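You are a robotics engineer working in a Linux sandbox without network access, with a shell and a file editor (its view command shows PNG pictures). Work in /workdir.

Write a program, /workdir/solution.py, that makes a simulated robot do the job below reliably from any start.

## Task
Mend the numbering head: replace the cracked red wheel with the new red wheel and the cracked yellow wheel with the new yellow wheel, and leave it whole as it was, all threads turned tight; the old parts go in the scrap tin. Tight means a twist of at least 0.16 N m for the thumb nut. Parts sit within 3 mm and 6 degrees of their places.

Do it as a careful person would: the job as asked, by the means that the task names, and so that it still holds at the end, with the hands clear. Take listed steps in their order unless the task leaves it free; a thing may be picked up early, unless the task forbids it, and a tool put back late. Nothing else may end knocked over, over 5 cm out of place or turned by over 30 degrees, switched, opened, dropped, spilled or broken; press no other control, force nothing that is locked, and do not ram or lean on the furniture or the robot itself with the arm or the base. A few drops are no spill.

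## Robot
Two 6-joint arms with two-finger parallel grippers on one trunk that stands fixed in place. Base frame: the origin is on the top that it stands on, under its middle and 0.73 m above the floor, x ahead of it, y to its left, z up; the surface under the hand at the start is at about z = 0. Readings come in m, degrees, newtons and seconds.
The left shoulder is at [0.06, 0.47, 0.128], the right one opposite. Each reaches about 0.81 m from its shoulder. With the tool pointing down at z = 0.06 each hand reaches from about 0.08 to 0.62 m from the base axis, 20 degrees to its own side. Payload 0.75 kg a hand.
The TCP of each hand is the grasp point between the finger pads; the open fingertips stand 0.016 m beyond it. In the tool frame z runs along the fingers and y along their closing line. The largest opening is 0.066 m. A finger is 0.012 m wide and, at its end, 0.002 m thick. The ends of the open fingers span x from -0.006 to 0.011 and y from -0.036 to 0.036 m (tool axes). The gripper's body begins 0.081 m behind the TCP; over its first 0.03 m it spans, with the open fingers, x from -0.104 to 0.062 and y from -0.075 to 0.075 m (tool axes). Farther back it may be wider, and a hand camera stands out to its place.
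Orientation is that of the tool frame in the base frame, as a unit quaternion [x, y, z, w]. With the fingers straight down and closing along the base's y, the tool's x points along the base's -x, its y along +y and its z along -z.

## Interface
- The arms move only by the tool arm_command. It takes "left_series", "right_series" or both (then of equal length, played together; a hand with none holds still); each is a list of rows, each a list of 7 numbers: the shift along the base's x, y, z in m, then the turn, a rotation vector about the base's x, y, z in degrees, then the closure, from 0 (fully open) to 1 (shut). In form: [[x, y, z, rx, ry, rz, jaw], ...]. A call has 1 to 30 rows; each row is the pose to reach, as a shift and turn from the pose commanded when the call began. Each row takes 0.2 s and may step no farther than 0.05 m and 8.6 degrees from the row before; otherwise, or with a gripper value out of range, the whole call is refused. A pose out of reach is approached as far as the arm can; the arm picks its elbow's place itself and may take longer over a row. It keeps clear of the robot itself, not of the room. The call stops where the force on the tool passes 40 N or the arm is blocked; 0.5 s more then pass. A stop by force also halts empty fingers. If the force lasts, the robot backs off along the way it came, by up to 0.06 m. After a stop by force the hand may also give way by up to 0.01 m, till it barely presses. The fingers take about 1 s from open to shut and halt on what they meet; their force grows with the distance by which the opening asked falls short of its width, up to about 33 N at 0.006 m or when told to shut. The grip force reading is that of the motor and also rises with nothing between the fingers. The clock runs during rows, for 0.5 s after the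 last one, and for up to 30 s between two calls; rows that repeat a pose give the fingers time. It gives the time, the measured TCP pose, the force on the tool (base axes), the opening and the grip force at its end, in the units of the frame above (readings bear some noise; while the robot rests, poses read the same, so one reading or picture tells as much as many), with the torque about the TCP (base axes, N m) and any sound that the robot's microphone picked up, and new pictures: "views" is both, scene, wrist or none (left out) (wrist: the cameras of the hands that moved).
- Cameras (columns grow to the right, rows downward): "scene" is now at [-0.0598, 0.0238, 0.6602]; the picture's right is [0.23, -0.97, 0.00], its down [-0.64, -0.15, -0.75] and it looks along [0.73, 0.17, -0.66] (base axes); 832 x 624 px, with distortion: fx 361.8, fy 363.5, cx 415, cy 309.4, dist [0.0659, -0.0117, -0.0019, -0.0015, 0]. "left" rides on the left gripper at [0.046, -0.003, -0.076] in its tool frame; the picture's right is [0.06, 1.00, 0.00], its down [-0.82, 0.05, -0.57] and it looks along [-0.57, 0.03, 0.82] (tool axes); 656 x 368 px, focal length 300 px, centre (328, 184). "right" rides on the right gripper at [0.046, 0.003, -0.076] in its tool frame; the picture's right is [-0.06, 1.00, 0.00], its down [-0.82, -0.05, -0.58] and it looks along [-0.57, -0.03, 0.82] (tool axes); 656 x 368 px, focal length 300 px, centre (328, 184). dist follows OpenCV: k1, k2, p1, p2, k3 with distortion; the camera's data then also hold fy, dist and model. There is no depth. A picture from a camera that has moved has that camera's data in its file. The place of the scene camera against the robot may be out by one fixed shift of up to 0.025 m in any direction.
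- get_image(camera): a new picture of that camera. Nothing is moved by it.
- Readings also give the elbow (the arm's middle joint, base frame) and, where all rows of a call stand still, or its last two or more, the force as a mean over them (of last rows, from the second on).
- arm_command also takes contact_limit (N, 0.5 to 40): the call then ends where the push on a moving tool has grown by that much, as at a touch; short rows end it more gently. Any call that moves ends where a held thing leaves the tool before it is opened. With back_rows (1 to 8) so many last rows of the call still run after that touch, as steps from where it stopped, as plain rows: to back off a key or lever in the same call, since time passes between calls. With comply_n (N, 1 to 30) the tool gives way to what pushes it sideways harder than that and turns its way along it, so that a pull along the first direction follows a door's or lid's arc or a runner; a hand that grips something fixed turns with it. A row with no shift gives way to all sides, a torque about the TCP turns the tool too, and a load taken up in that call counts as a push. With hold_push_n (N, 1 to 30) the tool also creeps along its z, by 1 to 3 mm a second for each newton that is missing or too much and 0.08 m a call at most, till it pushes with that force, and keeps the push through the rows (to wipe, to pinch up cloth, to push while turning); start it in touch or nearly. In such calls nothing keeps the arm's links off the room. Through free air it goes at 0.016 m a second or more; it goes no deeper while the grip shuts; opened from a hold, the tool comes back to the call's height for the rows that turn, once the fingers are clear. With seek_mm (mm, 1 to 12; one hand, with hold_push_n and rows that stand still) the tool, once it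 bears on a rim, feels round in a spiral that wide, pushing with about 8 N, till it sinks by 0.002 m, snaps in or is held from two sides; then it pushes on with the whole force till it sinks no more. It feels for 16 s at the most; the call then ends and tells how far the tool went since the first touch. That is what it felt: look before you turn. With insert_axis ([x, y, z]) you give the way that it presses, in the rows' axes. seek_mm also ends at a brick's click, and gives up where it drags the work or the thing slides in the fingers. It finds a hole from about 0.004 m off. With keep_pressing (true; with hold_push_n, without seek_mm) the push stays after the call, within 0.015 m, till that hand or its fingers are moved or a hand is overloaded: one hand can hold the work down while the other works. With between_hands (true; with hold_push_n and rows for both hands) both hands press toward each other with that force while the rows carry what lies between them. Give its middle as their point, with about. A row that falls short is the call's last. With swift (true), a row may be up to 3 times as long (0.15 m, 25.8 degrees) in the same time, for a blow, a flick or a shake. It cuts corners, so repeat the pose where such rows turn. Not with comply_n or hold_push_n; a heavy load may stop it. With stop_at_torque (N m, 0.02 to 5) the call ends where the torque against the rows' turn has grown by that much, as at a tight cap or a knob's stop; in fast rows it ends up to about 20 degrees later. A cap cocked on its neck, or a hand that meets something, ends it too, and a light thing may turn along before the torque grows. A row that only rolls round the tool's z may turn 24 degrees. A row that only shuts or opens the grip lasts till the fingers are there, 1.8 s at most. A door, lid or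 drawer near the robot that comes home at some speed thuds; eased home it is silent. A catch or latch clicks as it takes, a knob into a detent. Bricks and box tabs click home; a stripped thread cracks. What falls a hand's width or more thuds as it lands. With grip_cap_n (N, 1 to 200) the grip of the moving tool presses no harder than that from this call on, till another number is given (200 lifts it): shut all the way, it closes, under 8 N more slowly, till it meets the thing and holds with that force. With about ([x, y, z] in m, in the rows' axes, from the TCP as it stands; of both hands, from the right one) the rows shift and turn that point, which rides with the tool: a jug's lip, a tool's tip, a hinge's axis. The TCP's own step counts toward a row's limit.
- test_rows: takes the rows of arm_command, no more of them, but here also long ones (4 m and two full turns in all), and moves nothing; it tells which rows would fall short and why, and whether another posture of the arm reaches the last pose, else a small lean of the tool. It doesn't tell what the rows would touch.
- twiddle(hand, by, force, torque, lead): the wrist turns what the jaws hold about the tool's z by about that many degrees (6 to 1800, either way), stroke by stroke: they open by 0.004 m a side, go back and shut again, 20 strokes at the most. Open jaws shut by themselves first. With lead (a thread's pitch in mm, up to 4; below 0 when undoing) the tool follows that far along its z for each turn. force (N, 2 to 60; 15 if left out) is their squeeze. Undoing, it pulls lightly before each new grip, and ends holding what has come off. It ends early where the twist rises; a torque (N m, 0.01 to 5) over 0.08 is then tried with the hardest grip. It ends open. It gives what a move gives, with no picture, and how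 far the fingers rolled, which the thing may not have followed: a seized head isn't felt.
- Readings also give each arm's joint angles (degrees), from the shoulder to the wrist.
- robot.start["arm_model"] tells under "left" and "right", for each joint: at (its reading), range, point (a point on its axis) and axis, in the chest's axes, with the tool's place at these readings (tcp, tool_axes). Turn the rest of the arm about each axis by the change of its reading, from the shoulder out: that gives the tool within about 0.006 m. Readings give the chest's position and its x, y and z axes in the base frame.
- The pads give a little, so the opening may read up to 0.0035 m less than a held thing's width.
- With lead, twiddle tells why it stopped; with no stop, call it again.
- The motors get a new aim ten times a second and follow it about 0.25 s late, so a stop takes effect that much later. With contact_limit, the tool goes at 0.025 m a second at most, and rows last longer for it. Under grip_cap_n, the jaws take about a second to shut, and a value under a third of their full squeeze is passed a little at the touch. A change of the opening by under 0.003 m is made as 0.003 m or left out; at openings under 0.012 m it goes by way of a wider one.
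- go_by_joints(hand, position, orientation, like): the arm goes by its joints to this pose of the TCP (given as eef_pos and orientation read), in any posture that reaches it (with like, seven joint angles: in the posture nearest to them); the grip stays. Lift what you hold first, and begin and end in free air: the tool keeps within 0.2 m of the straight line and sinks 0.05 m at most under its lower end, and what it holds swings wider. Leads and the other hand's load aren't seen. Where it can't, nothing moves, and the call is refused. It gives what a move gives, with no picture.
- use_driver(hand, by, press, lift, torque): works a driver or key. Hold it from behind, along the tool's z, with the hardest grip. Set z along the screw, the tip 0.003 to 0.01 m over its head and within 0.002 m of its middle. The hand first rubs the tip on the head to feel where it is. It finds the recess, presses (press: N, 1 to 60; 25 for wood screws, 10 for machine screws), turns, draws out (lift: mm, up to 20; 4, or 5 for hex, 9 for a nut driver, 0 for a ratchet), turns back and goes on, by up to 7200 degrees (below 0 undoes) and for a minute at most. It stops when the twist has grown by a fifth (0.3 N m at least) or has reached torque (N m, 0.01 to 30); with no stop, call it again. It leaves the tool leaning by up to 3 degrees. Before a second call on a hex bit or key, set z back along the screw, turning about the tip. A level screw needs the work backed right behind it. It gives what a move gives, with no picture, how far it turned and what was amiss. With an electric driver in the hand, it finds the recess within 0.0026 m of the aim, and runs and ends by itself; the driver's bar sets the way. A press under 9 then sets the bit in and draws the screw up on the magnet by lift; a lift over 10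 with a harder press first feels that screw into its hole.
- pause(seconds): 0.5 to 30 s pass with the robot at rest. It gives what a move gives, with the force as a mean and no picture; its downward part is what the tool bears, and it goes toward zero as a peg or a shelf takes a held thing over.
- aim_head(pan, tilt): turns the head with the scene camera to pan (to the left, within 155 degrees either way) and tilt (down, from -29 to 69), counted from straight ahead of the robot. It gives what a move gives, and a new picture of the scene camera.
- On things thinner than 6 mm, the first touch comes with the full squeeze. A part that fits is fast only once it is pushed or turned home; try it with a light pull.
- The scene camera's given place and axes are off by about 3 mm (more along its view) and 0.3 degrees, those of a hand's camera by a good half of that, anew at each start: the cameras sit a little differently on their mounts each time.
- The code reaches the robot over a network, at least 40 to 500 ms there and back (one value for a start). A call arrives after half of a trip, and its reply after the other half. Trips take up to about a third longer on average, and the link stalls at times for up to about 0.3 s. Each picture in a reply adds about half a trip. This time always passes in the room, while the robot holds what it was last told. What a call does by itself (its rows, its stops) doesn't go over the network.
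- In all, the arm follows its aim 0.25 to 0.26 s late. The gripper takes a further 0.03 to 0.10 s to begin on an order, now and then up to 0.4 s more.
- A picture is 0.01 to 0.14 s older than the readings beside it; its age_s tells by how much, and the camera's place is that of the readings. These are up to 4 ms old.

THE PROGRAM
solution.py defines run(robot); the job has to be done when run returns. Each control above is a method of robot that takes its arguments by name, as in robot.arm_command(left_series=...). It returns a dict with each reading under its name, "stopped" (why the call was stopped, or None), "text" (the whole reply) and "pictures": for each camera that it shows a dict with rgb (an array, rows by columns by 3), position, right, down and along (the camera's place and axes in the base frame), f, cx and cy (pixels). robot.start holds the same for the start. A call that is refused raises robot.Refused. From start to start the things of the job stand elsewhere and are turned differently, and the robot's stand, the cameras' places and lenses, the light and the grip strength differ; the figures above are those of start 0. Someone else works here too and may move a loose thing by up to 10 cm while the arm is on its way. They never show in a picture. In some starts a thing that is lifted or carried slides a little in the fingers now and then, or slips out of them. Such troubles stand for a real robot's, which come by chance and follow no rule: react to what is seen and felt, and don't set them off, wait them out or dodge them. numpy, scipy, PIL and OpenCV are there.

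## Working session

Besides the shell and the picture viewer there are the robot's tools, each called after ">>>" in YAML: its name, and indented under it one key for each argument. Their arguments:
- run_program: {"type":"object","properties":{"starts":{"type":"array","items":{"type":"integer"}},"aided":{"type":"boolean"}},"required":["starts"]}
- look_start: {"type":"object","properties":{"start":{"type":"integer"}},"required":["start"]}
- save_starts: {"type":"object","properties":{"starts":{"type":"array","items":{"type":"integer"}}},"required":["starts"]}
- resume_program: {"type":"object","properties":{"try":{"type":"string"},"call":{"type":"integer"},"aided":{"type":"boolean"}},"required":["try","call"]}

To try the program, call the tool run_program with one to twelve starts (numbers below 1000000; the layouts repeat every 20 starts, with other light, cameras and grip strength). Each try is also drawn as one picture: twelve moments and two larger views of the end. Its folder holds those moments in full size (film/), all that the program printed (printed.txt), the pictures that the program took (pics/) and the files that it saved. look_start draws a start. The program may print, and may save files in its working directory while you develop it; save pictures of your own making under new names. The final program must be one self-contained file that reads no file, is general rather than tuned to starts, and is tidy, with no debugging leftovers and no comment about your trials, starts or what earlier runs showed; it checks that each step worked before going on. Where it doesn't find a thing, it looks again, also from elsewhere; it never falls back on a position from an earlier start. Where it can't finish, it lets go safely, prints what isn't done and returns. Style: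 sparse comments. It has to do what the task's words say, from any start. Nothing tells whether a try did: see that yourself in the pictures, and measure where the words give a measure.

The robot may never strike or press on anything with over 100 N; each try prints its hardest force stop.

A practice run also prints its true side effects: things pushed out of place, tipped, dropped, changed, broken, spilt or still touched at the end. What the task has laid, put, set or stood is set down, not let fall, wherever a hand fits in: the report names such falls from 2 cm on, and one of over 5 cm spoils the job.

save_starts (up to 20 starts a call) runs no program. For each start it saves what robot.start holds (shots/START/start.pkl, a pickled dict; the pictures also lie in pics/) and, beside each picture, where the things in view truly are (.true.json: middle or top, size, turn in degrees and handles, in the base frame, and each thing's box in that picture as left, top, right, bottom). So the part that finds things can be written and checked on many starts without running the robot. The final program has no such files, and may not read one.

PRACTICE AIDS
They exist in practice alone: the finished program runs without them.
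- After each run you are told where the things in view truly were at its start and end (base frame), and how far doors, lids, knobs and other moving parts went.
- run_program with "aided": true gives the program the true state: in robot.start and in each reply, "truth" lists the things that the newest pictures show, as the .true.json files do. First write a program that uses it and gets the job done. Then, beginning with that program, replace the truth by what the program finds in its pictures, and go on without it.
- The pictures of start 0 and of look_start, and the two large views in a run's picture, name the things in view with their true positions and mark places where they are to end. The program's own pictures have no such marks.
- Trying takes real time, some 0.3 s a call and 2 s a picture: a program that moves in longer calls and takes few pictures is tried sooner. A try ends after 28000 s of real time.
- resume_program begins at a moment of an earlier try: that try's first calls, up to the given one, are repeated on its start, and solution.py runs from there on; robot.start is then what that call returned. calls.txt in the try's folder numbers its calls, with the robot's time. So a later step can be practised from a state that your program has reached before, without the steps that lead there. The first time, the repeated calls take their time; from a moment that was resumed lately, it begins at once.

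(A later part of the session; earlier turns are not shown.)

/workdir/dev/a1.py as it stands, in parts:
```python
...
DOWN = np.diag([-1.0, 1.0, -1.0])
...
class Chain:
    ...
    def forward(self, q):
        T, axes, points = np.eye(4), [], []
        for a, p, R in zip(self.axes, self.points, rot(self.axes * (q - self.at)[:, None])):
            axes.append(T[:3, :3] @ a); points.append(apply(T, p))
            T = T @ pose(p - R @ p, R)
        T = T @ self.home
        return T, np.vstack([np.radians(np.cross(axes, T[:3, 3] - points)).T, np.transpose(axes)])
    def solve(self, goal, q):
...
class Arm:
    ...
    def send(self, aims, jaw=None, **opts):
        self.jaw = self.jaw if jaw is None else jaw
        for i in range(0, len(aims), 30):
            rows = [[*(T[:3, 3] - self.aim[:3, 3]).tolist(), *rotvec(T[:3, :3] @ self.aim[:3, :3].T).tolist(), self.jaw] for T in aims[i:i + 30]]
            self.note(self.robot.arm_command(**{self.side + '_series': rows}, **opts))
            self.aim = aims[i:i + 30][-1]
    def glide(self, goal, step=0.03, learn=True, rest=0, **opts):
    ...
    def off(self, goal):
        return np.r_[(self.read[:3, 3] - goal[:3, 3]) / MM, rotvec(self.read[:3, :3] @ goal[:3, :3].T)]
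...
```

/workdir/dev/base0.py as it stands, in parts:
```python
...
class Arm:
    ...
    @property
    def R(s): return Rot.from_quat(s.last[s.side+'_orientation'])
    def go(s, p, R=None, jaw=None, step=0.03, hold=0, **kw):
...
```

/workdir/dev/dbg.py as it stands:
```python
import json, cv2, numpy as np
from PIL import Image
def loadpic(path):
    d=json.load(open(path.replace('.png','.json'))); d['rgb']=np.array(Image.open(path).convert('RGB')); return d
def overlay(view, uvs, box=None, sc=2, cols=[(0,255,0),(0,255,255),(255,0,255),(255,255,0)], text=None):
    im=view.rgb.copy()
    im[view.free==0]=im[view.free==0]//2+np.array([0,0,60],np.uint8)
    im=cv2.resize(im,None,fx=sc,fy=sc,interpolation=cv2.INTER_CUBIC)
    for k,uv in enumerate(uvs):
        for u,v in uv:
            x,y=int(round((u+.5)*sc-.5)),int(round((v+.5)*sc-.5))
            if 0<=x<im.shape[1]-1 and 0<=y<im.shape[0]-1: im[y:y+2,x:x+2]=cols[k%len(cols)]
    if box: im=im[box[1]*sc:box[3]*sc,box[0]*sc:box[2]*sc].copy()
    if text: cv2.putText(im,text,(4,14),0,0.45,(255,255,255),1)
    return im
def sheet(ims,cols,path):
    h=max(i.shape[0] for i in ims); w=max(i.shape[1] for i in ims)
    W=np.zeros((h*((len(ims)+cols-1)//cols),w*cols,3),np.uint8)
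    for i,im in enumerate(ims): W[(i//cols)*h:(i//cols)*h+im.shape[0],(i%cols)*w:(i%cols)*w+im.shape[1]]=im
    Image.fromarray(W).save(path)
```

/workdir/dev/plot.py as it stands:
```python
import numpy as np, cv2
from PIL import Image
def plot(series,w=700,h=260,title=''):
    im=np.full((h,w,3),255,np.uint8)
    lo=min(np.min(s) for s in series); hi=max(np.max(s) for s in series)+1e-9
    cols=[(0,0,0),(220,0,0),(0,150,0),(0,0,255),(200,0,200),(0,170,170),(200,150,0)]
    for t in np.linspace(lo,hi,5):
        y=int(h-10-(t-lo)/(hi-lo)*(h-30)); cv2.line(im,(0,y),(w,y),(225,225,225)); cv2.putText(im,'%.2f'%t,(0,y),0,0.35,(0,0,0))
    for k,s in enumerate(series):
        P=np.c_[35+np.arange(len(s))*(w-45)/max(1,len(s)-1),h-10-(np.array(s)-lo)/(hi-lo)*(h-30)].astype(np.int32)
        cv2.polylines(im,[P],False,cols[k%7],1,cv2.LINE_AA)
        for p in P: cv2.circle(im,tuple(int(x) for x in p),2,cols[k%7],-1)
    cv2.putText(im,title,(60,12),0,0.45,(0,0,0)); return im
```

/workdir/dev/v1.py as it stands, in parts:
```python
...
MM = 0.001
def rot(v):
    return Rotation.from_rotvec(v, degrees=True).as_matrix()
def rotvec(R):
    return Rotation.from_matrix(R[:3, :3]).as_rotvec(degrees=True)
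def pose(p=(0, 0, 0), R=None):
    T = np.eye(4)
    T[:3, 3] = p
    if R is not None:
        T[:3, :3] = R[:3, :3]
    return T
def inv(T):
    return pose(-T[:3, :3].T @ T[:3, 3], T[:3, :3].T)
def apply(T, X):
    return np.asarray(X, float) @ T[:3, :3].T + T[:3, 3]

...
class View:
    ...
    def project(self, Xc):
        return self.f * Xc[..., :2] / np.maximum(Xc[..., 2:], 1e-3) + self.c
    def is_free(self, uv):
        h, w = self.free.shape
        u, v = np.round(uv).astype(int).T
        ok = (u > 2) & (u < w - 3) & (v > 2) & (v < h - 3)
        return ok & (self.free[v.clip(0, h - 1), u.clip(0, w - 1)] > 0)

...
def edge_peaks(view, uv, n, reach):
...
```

>>> run_program:
  starts: [1]
  aided: true

```text
start 1: the program ran to its end; ended at 114 s after 61 calls; force stops 0; side effects: none; picture: runs/007_start1/film.png
truly, at the start (base frame, m): white wheel middle [0.341, 0.149, 0.042], turned -87.0 degrees; red wheel middle [0.378, 0.26, 0.013], turned -123.0 degrees; blue wheel middle [0.341, 0.149, 0.069], turned -87.0 degrees; yellow wheel middle [0.333, 0.478, 0.013], turned 148.0 degrees; end plate middle [0.342, 0.141, 0.094], turned -87.0 degrees; thumb nut middle [0.341, 0.149, 0.107], turned -87.0 degrees; cracked red wheel middle [0.341, 0.149, 0.055], turned -87.0 degrees; cracked yellow wheel middle [0.341, 0.149, 0.082], turned -87.0 degrees; scrap tin top [0.401, -0.05, 0.01], turned -87.0 degrees; scrap tin middle [0.401, -0.05, 0.018], turned -87.0 degrees; library seal press lever middle [0.27, 0.601, 0.128], turned to -0.0 degrees (shut 0.0, open 26.0); service block middle [0.341, 0.149, 0.058], turned -87.0 degrees; grey baize board middle [0.341, 0.149, 0.001], turned -87.0 degrees; sleeve heat sealer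 bar middle [0.59, 0.386, 0.091], turned to -0.0 degrees (shut 0.0, open 24.0); library seal press seal die middle [0.297, 0.603, 0.054], slid to -0.0 (shut 0.0, open 0.016); sleeve heat sealer middle [0.58, 0.385, 0.033], turned -87.0 degrees
truly, at the end (base frame, m): white wheel middle [0.341, 0.149, 0.042], turned -87.0 degrees; red wheel middle [0.378, 0.26, 0.013], turned -123.0 degrees; blue wheel middle [0.341, 0.149, 0.069], turned -87.0 degrees; yellow wheel middle [0.333, 0.478, 0.013], turned 148.0 degrees; end plate middle [0.342, 0.141, 0.094], turned -87.0 degrees; thumb nut middle [0.341, 0.149, 0.107], turned -87.0 degrees; cracked red wheel middle [0.341, 0.149, 0.055], turned -87.0 degrees; cracked yellow wheel middle [0.341, 0.149, 0.082], turned -87.0 degrees; scrap tin top [0.401, -0.05, 0.01], turned -87.0 degrees; service block middle [0.341, 0.149, 0.058], turned -87.0 degrees; grey baize board middle [0.341, 0.149, 0.001], turned -87.0 degrees; scrap tin middle [0.401, -0.05, 0.018], turned -87.0 degrees; leaflet middle [0.6, 0.001, 0.134], turned -90.0 degrees; sleeve heat sealer bar middle [0.59, 0.386, 0.091], turned to -0.0 degrees (shut 0.0, open 24.0); sleeve heat sealer middle [0.58, 0.385, 0.033], turned -87.0 degrees; sleeve heat sealer plug middle [0.739, 0.292, 0.125], turned -87.0 degrees
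truly, parts that move: library seal press lever turns from 0 (shut) to 26 (open) degrees: -0 at the start, -0 to -0 on the way, -0 at the end; sleeve heat sealer bar turns from 0 (shut) to 24 (open) degrees: -0 at the start, -0 to -0 on the way, -0 at the end; library seal press seal die slides from 0 (shut) to 16 (open) mm: -0 at the start, -0 to -0 on the way, -0 at the end
 -0.46 -0.  ] [-1.44, 1.83, -0.75]
0.3  [ 0.21  4.06 -2.37  0.54 -0.29  0.01] [-0.1  -0.33  0.96 -0.58 -0.39  0.01] [-1.07, 2.31, -0.57]
0.3  [ 0.21  4.06 -2.37  0.54 -0.29  0.01] [-0.1  -0.33  0.96 -0.58 -0.39  0.01] [-1.54, 2.38, -0.89]
0.3  [ 0.11  3.96 -3.07  0.66 -0.4   0.01] [-0.01 -0.3   1.04 -0.74 -0.5   0.13] [-1.68, 1.78, -0.55]
down [ 1.51  2.16 -0.07  0.31 -0.63  0.01] [-0.02 -0.24  0.37 -0.7  -0.3   0.11] [0.5, -0.57, 0.76]
down [ 1.31  1.96 -0.17  0.31 -0.63  0.01] [ 0.02 -0.23  0.38 -0.7  -0.31  0.15] [0.87, -0.29, 0.43]
down [ 0.21  3.06 -2.17  0.43 -0.52  0.01] [ 0.03 -0.35  0.94 -0.68 -0.6   0.16] [0.75, -0.8, 0.52]
down [ 1.11  1.56  1.73  0.2  -0.63  0.01] [ 0.04 -0.32  0.14 -0.62 -0.07  0.15] [0.54, -0.77, 0.72]
down [ 0.61  2.06 -1.37  0.43 -0.52  0.01] [ 0.07 -0.18  0.54 -0.68 -0.36  0.2 ] [0.7, -0.91, 0.69]
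down [-0.99  1.16 -1.57  0.31 -0.52  0.12] [ 0.28 -0.3   0.75 -0.61 -0.54  0.51] [1.02, -0.7, 0.49]
slow [-0.49  0.26  0.23  0.31 -0.63  0.12] [ 0.34 -0.22  0.28 -0.69 -0.22  0.59] [0.32, -0.56, 0.81]
slow [-0.59  0.36 -0.17  0.2  -0.63  0.12] [ 0.31 -0.29  0.46 -0.62 -0.42  0.54] [0.81, -0.59, 0.99]
slow [-0.49 -0.14  1.73  0.2  -0.75  0.12] [ 0.38 -0.32  0.14 -0.71 -0.14  0.63] [0.15, -0.45, 0.99]
slow [-0.89  0.46 -0.87  0.2  -0.63  0.12] [ 0.33 -0.32  0.64 -0.62 -0.57  0.57] [0.55, -0.42, 0.52]
slow [-0.19 -0.14  1.13  0.2  -0.75  0.12] [ 0.35 -0.26  0.17 -0.71 -0.23  0.6 ] [0.22, -0.34, 0.77]
slow [-0.29  0.16  0.63  0.08 -0.75  0.12] [ 0.3  -0.36  0.41 -0.64 -0.46  0.54] [0.21, -0.08, 0.67]
dith [-1.09  1.36 -1.97  0.43 -0.4   0.12] [ 0.26 -0.22  0.71 -0.59 -0.42  0.49] [0.1, 0.34, 0.15]
dith [-2.09  2.36 -3.67  0.77 -0.29  0.01] [ 0.34 -0.2   1.01 -0.72 -0.4   0.48] [-0.65, 0.38, -0.2]
dith [-1.59  1.76 -2.37  0.54 -0.52  0.12] [ 0.35 -0.31  0.93 -0.75 -0.53  0.62] [-0.26, 0.63, -0.07]
dith [-1.69  1.86 -2.87  0.54 -0.4   0.12] [ 0.31 -0.27  0.97 -0.66 -0.53  0.56] [-0.22, 0.78, 0.01]
dith [-0.39  0.46 -2.27  0.43 -0.52  0.12] [ 0.31 -0.04  0.5  -0.68 -0.46  0.56] [0.39, -0.48, 0.56]
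dith [-1.69  1.86 -4.67  0.77 -0.29  0.01] [ 0.34 -0.04  0.97 -0.72 -0.52  0.49] [-1.21, 1.85, -0.63]
gbj [-3.79  1.56 -7.37  1.11  0.74  0.01] 107.4
gbj [-3.09  0.66 15.43  1.8   1.2   0.01] 108.4
gbj [-2.09 -0.74 -2.97  0.66  0.51  0.01] 109.4
zero [-2.09 -0.74 -3.47  0.66  0.4   0.01] [ 0.32  0.49 -0.04 -0.11  0.31  0.35] [0.1, -0.47, 0.86]
up5 [-3.29  1.06 -3.47  1.11  0.74  0.01] [ 0.31  0.46  0.01 -0.14  0.86  0.34] [-0.55, 0.71, -0.34]
```

```bash
cd /workdir; head -17 runs/007_start1/printed.txt
```

```text
zero [-0.29  6.86 -4.47  0.66 -0.29  0.01] [-0.26 -0.67  1.86 -0.66 -0.87 -0.12] [-0.87, 1.46, -0.28]
zero [-0.29  6.86 -4.47  0.66 -0.29  0.01] [-0.26 -0.67  1.86 -0.66 -0.87 -0.12] [-1.08, 1.43, -0.16]
zero [-0.29  6.86 -4.47  0.66 -0.29  0.01] [-0.26 -0.67  1.86 -0.66 -0.87 -0.12] [-0.98, 1.24, -0.43]
tiny [-0.29  6.86 -4.47  0.66 -0.29  0.01] [-0.26 -0.67  1.86 -0.66 -0.87 -0.12] [-1.09, 1.46, 0.12]
tiny [-0.29  6.86 -4.47  0.66 -0.29  0.01] [-0.26 -0.67  1.86 -0.66 -0.87 -0.12] [-0.77, 1.25, -0.17]
tiny [-0.29  6.86 -4.47  0.66 -0.29  0.01] [-0.26 -0.67  1.86 -0.66 -0.87 -0.12] [-0.86, 1.46, -0.33]
tiny [-0.29  6.86 -4.47  0.66 -0.29  0.01] [-0.26 -0.67  1.86 -0.66 -0.87 -0.12] [-0.54, 1.31, -0.09]
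tiny [-0.29  6.86 -4.47  0.66 -0.29  0.01] [-0.26 -0.67  1.86 -0.66 -0.87 -0.12] [-0.98, 1.36, -0.36]
tiny [-0.29  6.86 -4.47  0.66 -0.29  0.01] [-0.26 -0.67  1.86 -0.66 -0.87 -0.12] [-0.76, 1.26, 0.07]
tiny [-0.29  6.86 -4.47  0.66 -0.29  0.01] [-0.26 -0.67  1.86 -0.66 -0.87 -0.12] [-0.87, 1.17, -0.48]
tiny [-0.29  6.86 -4.47  0.66 -0.29  0.01] [-0.26 -0.67  1.86 -0.66 -0.87 -0.12] [-1.01, 1.36, -0.17]
0.3  [-0.09  5.96 -4.47  0.66 -0.4   0.01] [-0.16 -0.56  1.7  -0.74 -0.9  -0.01] [-1.46, 1.72, -0.59]
0.3  [-0.29  5.66 -3.57  0.66 -0.4   0.01] [-0.12 -0.58  1.55 -0.74 -0.73  0.03] [-1.39, 2.16, -0.5]
0.3  [ 0.11  4.36 -2.57  0.54 -0.29  0.01] [-0.12 -0.38  1.07 -0.58 -0.46 -0.  ] [-1.65, 2.04, -0.82]
0.3  [ 0.11  4.36 -2.57  0.54 -0.29  0.01] [-0.12 -0.38  1.07 -0.58 -0.46 -0.  ] [-1.57, 1.93, -0.85]
0.3  [ 0.11  4.36 -2.57  0.54 -0.29  0.01] [-0.12 -0.38  1.07 -0.58 -0.46 -0.  ] [-1.44, 1.83, -0.75]
0.3  [ 0.21  4.06 -2.37  0.54 -0.29  0.01] [-0.1  -0.33  0.96 -0.58 -0.39  0.01] [-1.07, 2.31, -0.57]
```

```bash
cd /workdir; cat dev/v1.py dev/a1.py > solution.py; cat >> solution.py <<'EOF'
import pickle
np.set_printoptions(precision=1,suppress=True,linewidth=200)
def run(robot):
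    L=Arm(robot,'left')
    c=np.array([0.34,0.06,0.14]) if robot.start['left_eef_pos'][0]<0.335 else np.array([0.34,0.19,0.14])
    L.band*=0
    L.glide(pose(c+[0,0,0.03],DOWN),learn=False)
    rng=np.random.default_rng(0); log=[]
    for mode in ['g1','g.6','g.6slow','kick']:
        its=[]
        for i in range(6):
            G=pose(c+rng.normal(size=3)*0.008,rot(rng.normal(size=3)*1.5)@DOWN)
            qg=L.chain.solve(G,L.q); qa=L.chain.solve(L.aim,L.q); tr=[]
            for k in range(10):
                e=qg-L.q; gain=1 if mode=='g1' or k==0 else 0.6
                d=gain*e
                if mode=='kick' and k:
                    stuck=(np.abs(dq)<0.3*np.abs(dprev))&(e*dprev>0)&(np.abs(e)>0.06)
                    d=np.where(stuck,d+np.sign(e)*np.array([.1,.25,.15,.1,.05,.1]),d)
                n=3 if mode=='g.6slow' or k==0 else 1
                q0=L.q.copy()
                L.send([L.chain.forward(qa+d*(j+1)/n)[0] for j in range(n)]+[L.chain.forward(qa+d)[0]])
                qa=qa+d; dq=L.q-q0; dprev=d
                o=L.off(G); tr.append((np.hypot(o[0],o[1]),o[2])); log.append((mode,i,k,qa.copy(),L.q.copy(),qg,o))
            print(mode,' '.join('%.1f/%.1f'%t for t in tr))
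    pickle.dump(log,open('out.pkl','wb'))
EOF
```

```text
(no output)
```

>>> run_program:
  starts: [0,1]
  aided: true

```text
start 0: the program ran to its end; ended at 290 s after 241 calls; force stops 0; side effects: none; picture: runs/008_start0/film.png
truly, at the start (base frame, m): white wheel middle [0.35, 0.026, 0.047], turned -95.0 degrees; red wheel middle [0.379, 0.148, 0.018], turned -86.0 degrees; blue wheel middle [0.35, 0.026, 0.073], turned -95.0 degrees; yellow wheel middle [0.493, 0.319, 0.018], turned 40.0 degrees; end plate middle [0.35, 0.019, 0.098], turned -95.0 degrees; thumb nut middle [0.35, 0.026, 0.111], turned -95.0 degrees; cracked red wheel middle [0.35, 0.026, 0.06], turned -95.0 degrees; cracked yellow wheel middle [0.35, 0.026, 0.086], turned -95.0 degrees; scrap tin top [0.386, -0.185, 0.015], turned -95.0 degrees; scrap tin middle [0.386, -0.185, 0.022], turned -95.0 degrees; service block middle [0.35, 0.026, 0.063], turned -95.0 degrees; grey baize board middle [0.35, 0.026, 0.005], turned -95.0 degrees; leaflet middle [0.594, -0.156, 0.131], turned -91.0 degrees; sleeve heat sealer bar middle [0.628, 0.228, 0.096], turned to -0.0 degrees (shut 0.0, open 24.0); sleeve heat sealer middle [0.617, 0.229, 0.038], turned -95.0 degrees; library seal press lever middle [0.339, 0.484, 0.132], turned to -0.0 degrees (shut 0.0, open 26.0)
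truly, at the end (base frame, m): white wheel middle [0.35, 0.026, 0.047], turned -95.0 degrees; red wheel middle [0.379, 0.148, 0.018], turned -86.0 degrees; blue wheel middle [0.35, 0.026, 0.073], turned -95.0 degrees; yellow wheel middle [0.493, 0.319, 0.018], turned 40.0 degrees; end plate middle [0.349, 0.019, 0.098], turned -95.0 degrees; thumb nut middle [0.35, 0.026, 0.111], turned -95.0 degrees; cracked red wheel middle [0.35, 0.026, 0.06], turned -95.0 degrees; cracked yellow wheel middle [0.35, 0.026, 0.086], turned -95.0 degrees; scrap tin top [0.386, -0.185, 0.015], turned -95.0 degrees; service block middle [0.35, 0.026, 0.063], turned -95.0 degrees; grey baize board middle [0.35, 0.026, 0.005], turned -95.0 degrees; scrap tin middle [0.386, -0.185, 0.022], turned -95.0 degrees; leaflet middle [0.594, -0.156, 0.131], turned -91.0 degrees; sleeve heat sealer bar middle [0.628, 0.228, 0.096], turned to -0.0 degrees (shut 0.0, open 24.0); sleeve heat sealer middle [0.617, 0.229, 0.038], turned -95.0 degrees; library seal press lever middle [0.339, 0.484, 0.132], turned to -0.0 degrees (shut 0.0, open 26.0)
truly, parts that move: sleeve heat sealer bar turns from 0 (shut) to 24 (open) degrees: -0 at the start, -0 to -0 on the way, -0 at the end; library seal press lever turns from 0 (shut) to 26 (open) degrees: -0 at the start, -0 to -0 on the way, -0 at the end; postage printer print key slides from 0 (shut) to 3 (open) mm: -0 at the start, -0 to -0 on the way, -0 at the end
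g1 5.6/5.8 0.9/-7.4 3.2/-6.7 1.9/-3.3 2.4/-0.9 1.5/1.1 0.7/2.3 0.6/2.2 0.7/2.1 2.1/1.5
g1 3.6/-1.6 2.1/-1.6 2.1/-1.0 2.3/-1.0 1.7/-1.0 1.8/-0.9 0.6/-0.5 0.5/-0.5 1.4/2.7 1.5/2.7
g1 2.8/-1.6 0.4/1.3 1.6/1.1 1.7/1.1 1.5/1.0 1.0/1.3 0.6/1.4 0.4/1.1 0.2/1.1 1.6/-0.1
g1 2.0/-1.5 0.6/-1.5 0.9/1.4 1.6/1.7 1.7/0.8 0.2/-0.6 0.9/-0.5 1.0/-0.5 1.3/-0.5 0.9/-0.6
g1 3.1/3.5 0.2/-1.3 0.2/-1.3 0.2/-1.3 0.2/-1.3 0.2/-1.2 0.2/-1.2 0.2/-1.2 0.2/-1.2 0.2/-1.2
g1 6.0/-4.2 1.1/2.3 0.7/4.1 3.4/3.9 0.7/2.1 0.7/2.0 0.6/0.9 0.5/-0.3 1.2/-1.1 0.4/-2.0
g.6 3.9/-2.1 1.2/-1.8 0.9/1.1 0.8/0.8 0.6/0.8 0.6/0.8 1.2/0.8 1.2/0.8 1.2/0.8 1.2/0.8
g.6 0.5/2.0 0.9/-0.6 1.4/-1.9 2.1/-2.8 1.6/-1.9 0.6/-0.0 0.6/-0.0 0.6/-0.0 0.6/-0.0 0.7/-0.0
g.6 2.6/-8.0 1.0/-3.6 1.4/0.2 0.3/0.0 1.4/0.2 1.2/0.2 0.9/0.1 0.9/0.1 0.6/-0.2 0.6/-0.2
g.6 4.6/-0.0 2.5/0.1 0.9/0.2 0.9/0.2 0.9/0.2 0.9/0.1 1.0/0.1 1.0/0.1 0.6/0.2 0.7/0.2
g.6 5.7/5.3 3.4/2.6 0.6/1.8 0.7/1.7 0.7/0.5 0.7/0.5 2.6/0.6 0.5/0.5 0.7/0.5 0.9/-0.0
g.6 0.2/-9.2 0.4/-4.6 1.7/-4.5 2.6/-3.7 0.8/-0.8 0.4/-0.5 0.6/-0.5 0.7/0.4 0.7/0.4 0.7/0.4
g.6slow 5.4/10.9 2.3/4.3 1.4/2.1 1.2/2.1 2.4/2.2 1.2/1.7 0.6/0.6 0.6/0.6 1.3/-0.5 0.9/-1.3
g.6slow 3.9/-8.2 1.6/-3.7 0.7/-2.0 0.8/-1.3 0.5/-0.1 0.3/-0.1 0.3/0.4 0.3/0.4 0.4/-0.0 0.4/-0.0
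g.6slow 5.8/6.8 3.2/3.5 1.1/1.2 1.0/1.0 1.5/0.5 2.9/0.5 2.1/-1.5 0.8/-3.8 0.7/-4.2 2.1/-4.1
g.6slow 4.9/2.2 2.0/0.7 1.2/1.4 0.1/1.4 0.7/1.4 0.9/1.1 1.7/1.4 0.5/1.2 0.7/1.6 0.5/1.6
g.6slow 4.3/2.9 4.2/2.6 2.5/2.7 2.6/2.8 2.6/2.8 2.5/2.7 2.5/2.7 2.5/2.7 2.5/2.7 2.4/2.6
g.6slow 16.1/-17.5 10.0/-16.4 4.2/-8.9 2.5/-2.5 0.6/0.2 0.3/0.2 0.2/1.1 0.4/1.1 1.3/1.1 0.6/-0.3
kick 3.8/0.9 1.7/0.2 1.0/0.1 1.0/0.1 2.0/0.1 1.2/0.2 0.6/0.9 0.7/0.9 1.1/0.5 0.9/-1.3
kick 3.1/-1.3 1.5/0.1 1.4/0.1 1.3/0.0 1.3/0.1 1.2/-0.2 0.9/-0.1 0.3/-0.1 0.3/-0.1 0.6/-0.4
kick 2.8/1.8 1.7/1.7 0.7/1.6 0.2/0.4 1.3/0.2 1.2/0.2 0.6/-2.7 0.5/-0.9 1.3/-0.9 0.9/-0.8
kick 2.4/-1.9 0.5/-0.7 0.3/-0.8 0.3/-0.8 0.9/0.3 0.9/2.1 0.3/2.0 0.4/1.8 0.3/1.7 0.3/1.7
kick 4.2/-3.3 2.1/-1.1 1.1/-0.5 2.8/-0.4 1.9/-2.1 2.0/-2.3 1.1/0.3 1.5/0.9 1.3/0.0 1.1/0.1
kick 0.6/0.6 0.6/0.6 0.5/0.3 0.5/0.3 0.5/0.5 2.0/0.4 2.0/0.4 1.8/0.5 1.1/0.5 1.6/0.3

start 1: the program ran to its end; ended at 296 s after 241 calls; force stops 0; side effects: none; picture: runs/008_start1/film.png
truly, at the start (base frame, m): white wheel middle [0.341, 0.149, 0.042], turned -87.0 degrees; red wheel middle [0.378, 0.26, 0.013], turned -123.0 degrees; blue wheel middle [0.341, 0.149, 0.069], turned -87.0 degrees; yellow wheel middle [0.333, 0.478, 0.013], turned 148.0 degrees; end plate middle [0.342, 0.141, 0.094], turned -87.0 degrees; thumb nut middle [0.341, 0.149, 0.107], turned -87.0 degrees; cracked red wheel middle [0.341, 0.149, 0.055], turned -87.0 degrees; cracked yellow wheel middle [0.341, 0.149, 0.082], turned -87.0 degrees; scrap tin top [0.401, -0.05, 0.01], turned -87.0 degrees; scrap tin middle [0.401, -0.05, 0.018], turned -87.0 degrees; library seal press lever middle [0.27, 0.601, 0.128], turned to -0.0 degrees (shut 0.0,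 open 26.0); service block middle [0.341, 0.149, 0.058], turned -87.0 degrees; grey baize board middle [0.341, 0.149, 0.001], turned -87.0 degrees; sleeve heat sealer bar middle [0.59, 0.386, 0.091], turned to -0.0 degrees (shut 0.0, open 24.0); library seal press seal die middle [0.297, 0.603, 0.054], slid to -0.0 (shut 0.0, open 0.016); sleeve heat sealer middle [0.58, 0.385, 0.033], turned -87.0 degrees
truly, at the end (base frame, m): white wheel middle [0.341, 0.149, 0.042], turned -87.0 degrees; red wheel middle [0.378, 0.26, 0.013], turned -123.0 degrees; blue wheel middle [0.341, 0.149, 0.069], turned -87.0 degrees; yellow wheel middle [0.333, 0.478, 0.013], turned 148.0 degrees; end plate middle [0.342, 0.141, 0.094], turned -87.0 degrees; thumb nut middle [0.341, 0.149, 0.107], turned -87.0 degrees; cracked red wheel middle [0.341, 0.149, 0.055], turned -87.0 degrees; cracked yellow wheel middle [0.341, 0.149, 0.082], turned -87.0 degrees; scrap tin top [0.401, -0.05, 0.01], turned -87.0 degrees; service block middle [0.341, 0.149, 0.058], turned -87.0 degrees; grey baize board middle [0.341, 0.149, 0.001], turned -87.0 degrees; scrap tin middle [0.401, -0.05, 0.018], turned -87.0 degrees; sleeve heat sealer bar middle [0.59, 0.386, 0.091], turned to -0.0 degrees (shut 0.0, open 24.0); leaflet middle [0.6, 0.001, 0.134], turned -90.0 degrees; sleeve heat sealer middle [0.58, 0.385, 0.033], turned -87.0 degrees; library seal press lever middle [0.27, 0.601, 0.128], turned to -0.0 degrees (shut 0.0, open 26.0)
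truly, parts that move: library seal press lever turns from 0 (shut) to 26 (open) degrees: -0 at the start, -0 to -0 on the way, -0 at the end; sleeve heat sealer bar turns from 0 (shut) to 24 (open) degrees: -0 at the start, -0 to -0 on the way, -0 at the end; library seal press seal die slides from 0 (shut) to 16 (open) mm: -0 at the start, -0 to -0 on the way, -0 at the end
g1 5.4/5.0 0.3/-3.1 1.2/-3.2 1.2/-3.2 0.3/-2.5 0.3/-0.4 1.1/0.1 1.1/1.1 1.4/2.3 0.7/2.0
g1 1.2/0.6 0.1/-1.0 0.4/-1.0 1.6/-1.2 0.9/0.2 1.0/0.2 0.5/0.3 0.6/0.3 2.3/0.2 0.8/0.0
g1 1.4/0.8 1.5/0.7 1.4/0.4 0.8/0.4 1.0/0.4 0.9/0.4 1.5/0.4 1.2/0.4 1.1/0.6 0.5/0.3
g1 4.3/-1.2 0.7/-0.4 0.7/-0.4 0.7/-0.4 0.7/-0.4 1.9/-0.3 1.9/-0.3 1.1/-0.3 0.6/-0.2 0.7/-0.2
g1 1.7/1.1 0.6/-0.2 2.3/-0.1 0.8/1.3 1.1/1.0 0.7/1.4 0.8/0.8 0.2/-0.4 0.5/-0.4 0.5/-0.4
g1 1.3/-4.8 0.2/-2.4 0.5/-1.9 1.9/2.8 1.4/3.2 1.4/2.9 0.4/2.8 0.9/0.9 1.0/-0.1 1.0/-0.3
g.6 4.0/-6.0 1.4/-3.1 0.8/-3.1 0.8/-3.1 0.4/-1.5 2.0/-0.8 1.3/0.7 1.3/0.7 1.1/0.8 1.1/0.7
g.6 0.8/4.3 0.7/2.2 0.5/0.3 0.6/0.3 0.6/0.3 0.6/0.7 0.6/0.7 2.6/0.9 1.4/0.7 0.8/0.7
g.6 4.8/-5.3 2.8/-2.8 1.3/-0.8 1.9/-0.7 1.8/-0.6 0.7/-0.7 0.0/-0.8 0.6/-0.8 0.6/-0.8 0.9/-0.8
g.6 4.6/2.9 1.8/2.4 0.7/0.2 0.4/0.7 0.2/0.4 0.4/0.4 0.6/-0.1 1.2/-0.3 0.5/-0.1 0.5/-0.1
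g.6 6.3/3.4 1.9/0.8 1.1/0.3 0.4/0.9 0.3/0.9 0.6/0.2 0.6/0.2 0.6/0.2 2.4/0.3 2.4/0.3
g.6 3.8/-4.7 2.2/-1.8 1.4/-1.4 1.2/-0.3 2.3/-0.4 2.2/-0.2 1.4/0.7 0.6/2.2 0.7/2.3 0.8/2.0
g.6slow 1.7/-0.6 0.6/-0.8 0.6/-1.4 1.9/-1.1 1.2/-1.0 2.0/-0.9 3.4/-1.0 1.2/-1.6 1.8/-1.1 1.6/-0.7
g.6slow 2.6/0.9 1.6/1.0 0.9/1.0 0.4/1.0 0.4/1.0 0.7/1.0 0.6/1.0 0.6/1.0 0.7/1.0 0.6/0.4
g.6slow 4.0/-0.9 1.1/0.1 0.8/0.1 1.0/-0.0 1.1/-0.0 1.0/-0.0 1.7/-0.0 1.7/-0.0 1.3/-0.0 0.8/-0.4
g.6slow 0.8/-1.7 0.4/-1.7 0.5/-1.5 1.3/0.1 1.4/0.1 2.5/-0.1 1.5/0.2 1.2/0.2 0.3/0.3 1.8/0.2
g.6slow 3.7/2.9 1.2/0.7 0.7/0.4 0.7/0.4 1.4/0.5 0.5/0.4 0.4/0.4 0.4/0.4 0.4/0.4 0.4/0.4
g.6slow 2.3/-11.1 1.5/-4.1 3.4/1.7 1.3/1.8 0.7/1.5 0.7/1.5 2.9/1.4 2.6/1.8 1.4/2.6 1.5/2.5
kick 3.5/-6.0 2.1/-0.8 1.5/-0.8 0.5/1.1 1.6/0.7 1.9/0.1 1.6/0.1 0.9/-0.0 1.8/-3.2 1.5/-2.7
kick 2.0/1.4 0.8/0.8 0.9/0.8 0.5/-1.0 0.6/-1.0 0.6/-1.0 1.9/-1.3 1.6/-1.2 0.9/1.7 0.8/0.8
kick 3.2/0.4 1.7/0.9 1.0/0.1 1.1/-0.0 0.6/-0.1 0.5/-0.7 1.8/-0.8 2.0/-1.1 1.8/0.4 1.4/-0.1
kick 4.3/-2.4 1.2/-1.3 1.1/-0.9 2.0/-0.5 2.0/0.5 2.6/0.3 1.8/0.3 1.4/0.3 1.6/0.3 0.7/-0.1
kick 1.1/1.6 1.0/1.6 1.5/-0.8 1.5/-0.9 1.5/-0.7 1.2/-0.7 1.0/-0.6 1.1/-0.6 1.2/-0.4 0.5/1.1
kick 2.2/2.7 0.3/2.7 0.9/1.5 1.5/1.0 1.6/-2.5 1.4/-2.6 0.7/-1.4 0.7/-1.1 0.8/0.7 1.0/0.7
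```

```bash
cd /workdir; python3 - <<'EOF'
import sys; sys.path.insert(0,'dev')
from plot import *; from dbg import *
import pickle
log=pickle.load(open('runs/008_start1/out.pkl','rb'))
ims=[]
S=log[60:150]
for j in [0,1,2,3,4]:
    ims.append(plot([[np.clip(l[3][j]-l[5][j],-1.5,1.5) for l in S],[np.clip(l[4][j]-l[5][j],-1.5,1.5) for l in S]],w=1400,h=220,title='joint %d cmd-goal (black), meas-goal (red)'%j))
sheet(ims,1,'/tmp/a.png')
EOF
```

```text
(no output)
```

View /tmp/a.png

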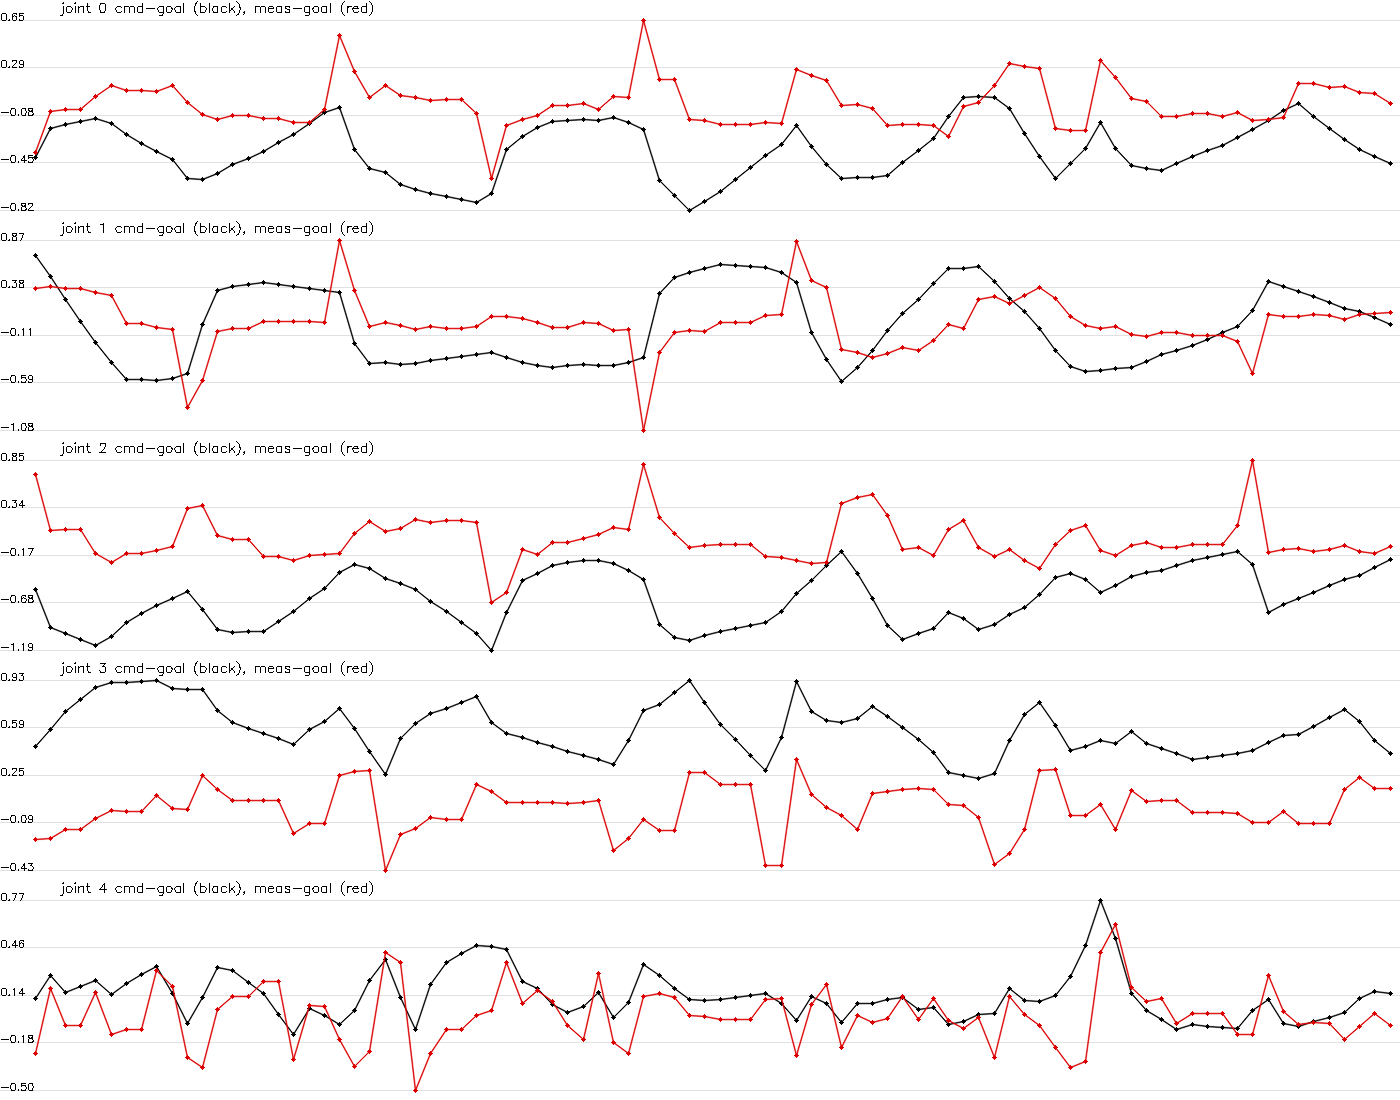

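```bash
cd /workdir; ls runs/005_start0/pics; python3 - <<'EOF'
import sys,glob; sys.path.insert(0,'dev')
from dbg import *
fs=sorted(glob.glob('runs/005_start0/pics/0*_left.png'))[1:7]
ims=[(255*(np.array(Image.open(f).convert('RGB'))/255.)**0.6).astype(np.uint8) for f in fs]
sheet([ims[0],ims[2],ims[3],ims[5]],2,'/tmp/a.png')
EOF
```

```text
000_left.json
000_left.png
000_right.json
000_right.png
000_scene.json
000_scene.png
055_left.json
055_left.png
057_left.json
057_left.png
058_left.json
058_left.png
059_left.json
059_left.png
061_left.json
061_left.png
062_left.json
062_left.png
063_left.json
063_left.png
```

View /tmp/a.png

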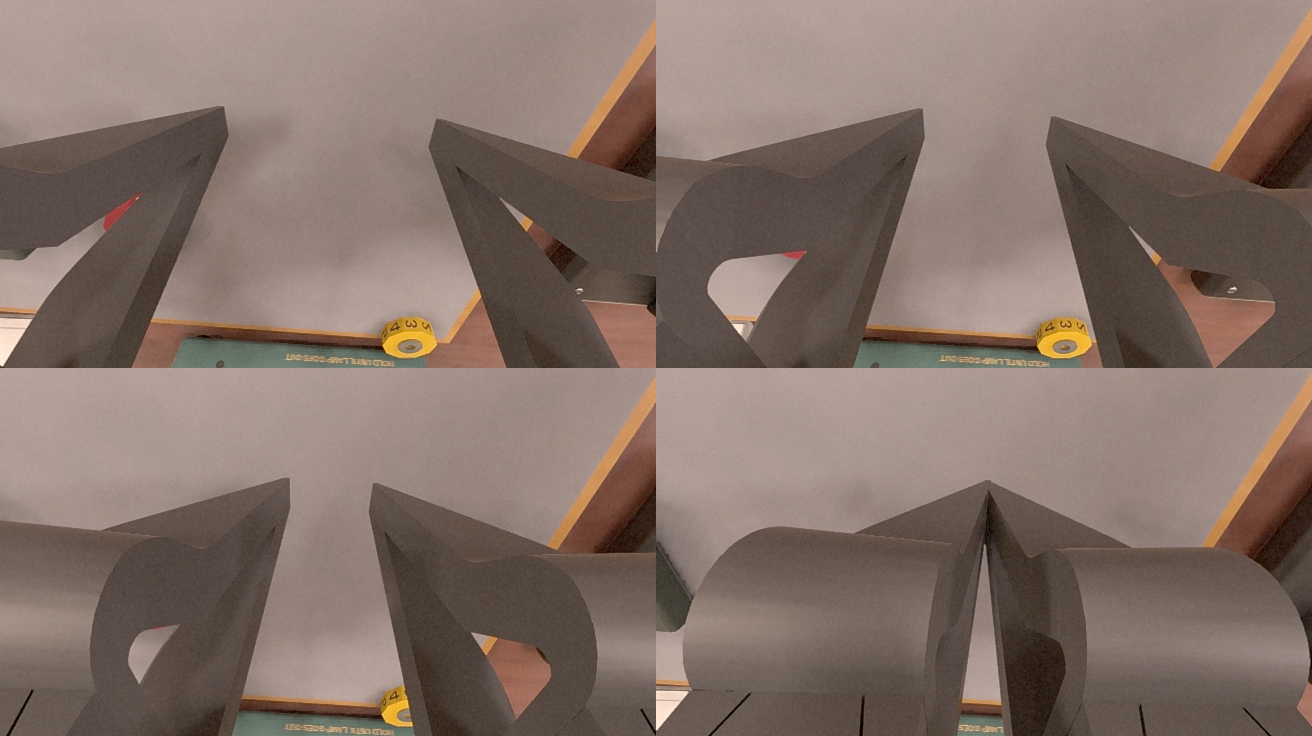

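```bash
cd /workdir; cat > /tmp/t2.py <<'EOF'
import sys,glob,pickle; sys.path.insert(0,'/workdir/dev')
from v1 import *; from dbg import *
from scipy.optimize import least_squares
np.set_printoptions(precision=2,suppress=True,linewidth=200)
def mount(st,side):
    v=View(st['pictures'][side]); T=pose(st[side+'_eef_pos'],Rotation.from_quat(st[side+'_orientation']).as_matrix())
    return v,inv(T)@v.read
S=[pickle.load(open(f'shots/{s}/start.pkl','rb')) for s in range(40)]
for side in ['left','right']:
    Ms=[mount(st,side)[1] for st in S]
    print(side,np.mean([M[:3,3] for M in Ms],0)*1000,np.std([M[:3,3] for M in Ms],0)*1000,np.std([rotvec(inv(Ms[0])@M) for M in Ms],0),[round(st['pictures'][side]['f'],1) for st in S[:8]])
M0=mount(S[0],'left')[1]
fs=sorted(glob.glob('runs/005_start0/pics/0*_left.png'))[1:6]; W=[0.066,0.0529,0.04,0.026,0.0131]
V=[View(loadpic(f)) for f in fs]
# manual init
obs={0:[[(60,137),(223,106),(228,134),(135,360)],[(560,154),(437,119),(430,148),(503,360)]],2:[[(100,148),(265,108),(268,137),(201,360)],[(540,163),(396,117),(391,146),(443,360)]],3:[[(130,153),(289,110),(290,140),(234,360)],[(520,170),(374,115),(370,146),(412,360)]]}
def P3(p,w,sg):
    P=p.reshape(4,3)*MM; return np.c_[P[:,0],sg*(w/2+P[:,1]),P[:,2]]
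def segs(v,M,p,w,sg): return v.project(apply(inv(M),P3(p,w,sg)))
def res0(p):
    r=[]
    for k,o in obs.items():
        for sg,pts in zip((-1,1),o):
            uv=segs(V[k],M0,p,W[k],sg); pts=np.array(pts,float)
            r+=list((uv[1:3]-pts[1:3]).ravel())
            for a,b in((1,0),(2,3)):
                t=uv[b]-uv[a]; t/=np.linalg.norm(t); d=pts[b]-uv[a]; r.append(t[0]*d[1]-t[1]*d[0])
    P=p.reshape(4,3); return np.r_[r,P[0,2]+10,P[3,2]+30]
p=least_squares(res0,np.array([[-5,20,-10],[-6,0,16],[6,0,16],[15,2,-30]],float).ravel()).x
print(p.reshape(4,3),np.abs(res0(p)).max())
def samples(v,M,p,w):
    out=[]
    for sg in(-1,1):
        P=P3(p,w,sg)
        for a,b,n,lo,hi in((0,1,25,0.2,0.95),(1,2,6,.2,.8),(2,3,30,0.05,0.95)):
            t=np.linspace(lo,hi,n)[:,None]; X=P[a]+t*(P[b]-P[a])
            uv=v.project(apply(inv(M),X)); d=uv[-1]-uv[0]; d/=np.linalg.norm(d)
            out.append(np.c_[uv,np.tile([-d[1],d[0]],(n,1))])
    return np.vstack(out)
def targets(v,s,reach):
    at,st=edge_peaks(v,s[:,:2],s[:,2:],reach); k=(st*np.exp(-0.5*(at/reach)**2)).argmax(1); i=np.arange(len(k))
    return s[:,:2]+s[:,2:]*at[i,k][:,None], st[i,k]*v.is_free(s[:,:2])
for it in range(2):
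    tg=[targets(v,samples(v,M0,p,w),3) for v,w in zip(V,W)]
    def res(p):
        r=[]
        for v,w,(t,st) in zip(V,W,tg):
            s=samples(v,M0,p,w); r.append(((s[:,:2]-t)*s[:,2:]).sum(1)*st)
        P=p.reshape(4,3); return np.r_[np.concatenate(r),P[0,2]+10,P[3,2]+30]
    p=least_squares(res,p,loss='cauchy',f_scale=0.5).x
print(p.reshape(4,3),np.median(np.abs(res(p))))
D=[]
for st in S:
    for side in['left','right']:
        v,M=mount(st,side); x=np.zeros(3)
        for reach in (16,8,4,2):
            t,stg=targets(v,samples(v,pose(x*MM)@M,p,0.066),reach)
            def r2(x):
                s=samples(v,pose(x*MM)@M,p,0.066); return ((s[:,:2]-t)*s[:,2:]).sum(1)*stg
            x=least_squares(r2,x,loss='cauchy',f_scale=reach/4).x
        D.append(np.r_[x,np.median(np.abs(r2(x)))])
D=np.array(D); print(D[:10]); print('left',D[0::2].mean(0),D[0::2].std(0),'right',D[1::2].mean(0),D[1::2].std(0)); print('med',np.median(D,0))
print('nominal',p.reshape(4,3)-np.median(D,0)[:3])
EOF
python3 /tmp/t2.py
```

```text
left [ 45.89  -3.24 -75.68] [0.17 0.17 0.17] [0.07 0.06 0.06] [299.5, 299.5, 299.5, 299.5, 299.5, 299.5, 299.5, 299.5]
right [ 46.21   3.22 -76.47] [0.15 0.17 0.17] [0.08 0.07 0.07] [299.5, 299.5, 299.5, 299.5, 299.5, 299.5, 299.5, 299.5]
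[[ 15.35  11.15 -10.  ]
 [ 10.49   0.5   13.97]
 [  0.98   0.17  12.57]
 [-14.98   4.26 -30.  ]] 2.303691058185848
[[ 15.09  13.1  -10.  ]
 [ 10.3    0.57  15.79]
 [  0.05   0.31  14.65]
 [-15.29   4.53 -30.  ]] 0.4492915549443547
[[-0.27  0.26  0.75  0.1 ]
 [ 1.25 -1.72  0.95  0.16]
 [ 1.94  1.82 -0.09  0.33]
 [ 3.05 -1.11 -2.94  0.14]
 [ 2.18  1.54 -1.33  0.12]
 [-0.19 -1.3   0.59  0.12]
 [ 1.1   1.72 -2.39  0.17]
 [ 2.26 -2.34 -2.85  0.13]
 [ 4.68  0.44 -2.86  0.14]
 [ 0.86 -0.26 -2.44  0.27]]
left [ 2.18  0.51 -1.59  0.19] [1.75 0.93 2.6  0.07] right [ 2.15 -0.74 -1.46  0.19] [1.47 1.12 2.09 0.06]
med [ 2.26  0.01 -1.73  0.18]
nominal [[ 12.83  13.09  -8.27]
 [  8.04   0.57  17.53]
 [ -2.21   0.31  16.38]
 [-17.56   4.52 -28.27]]
```

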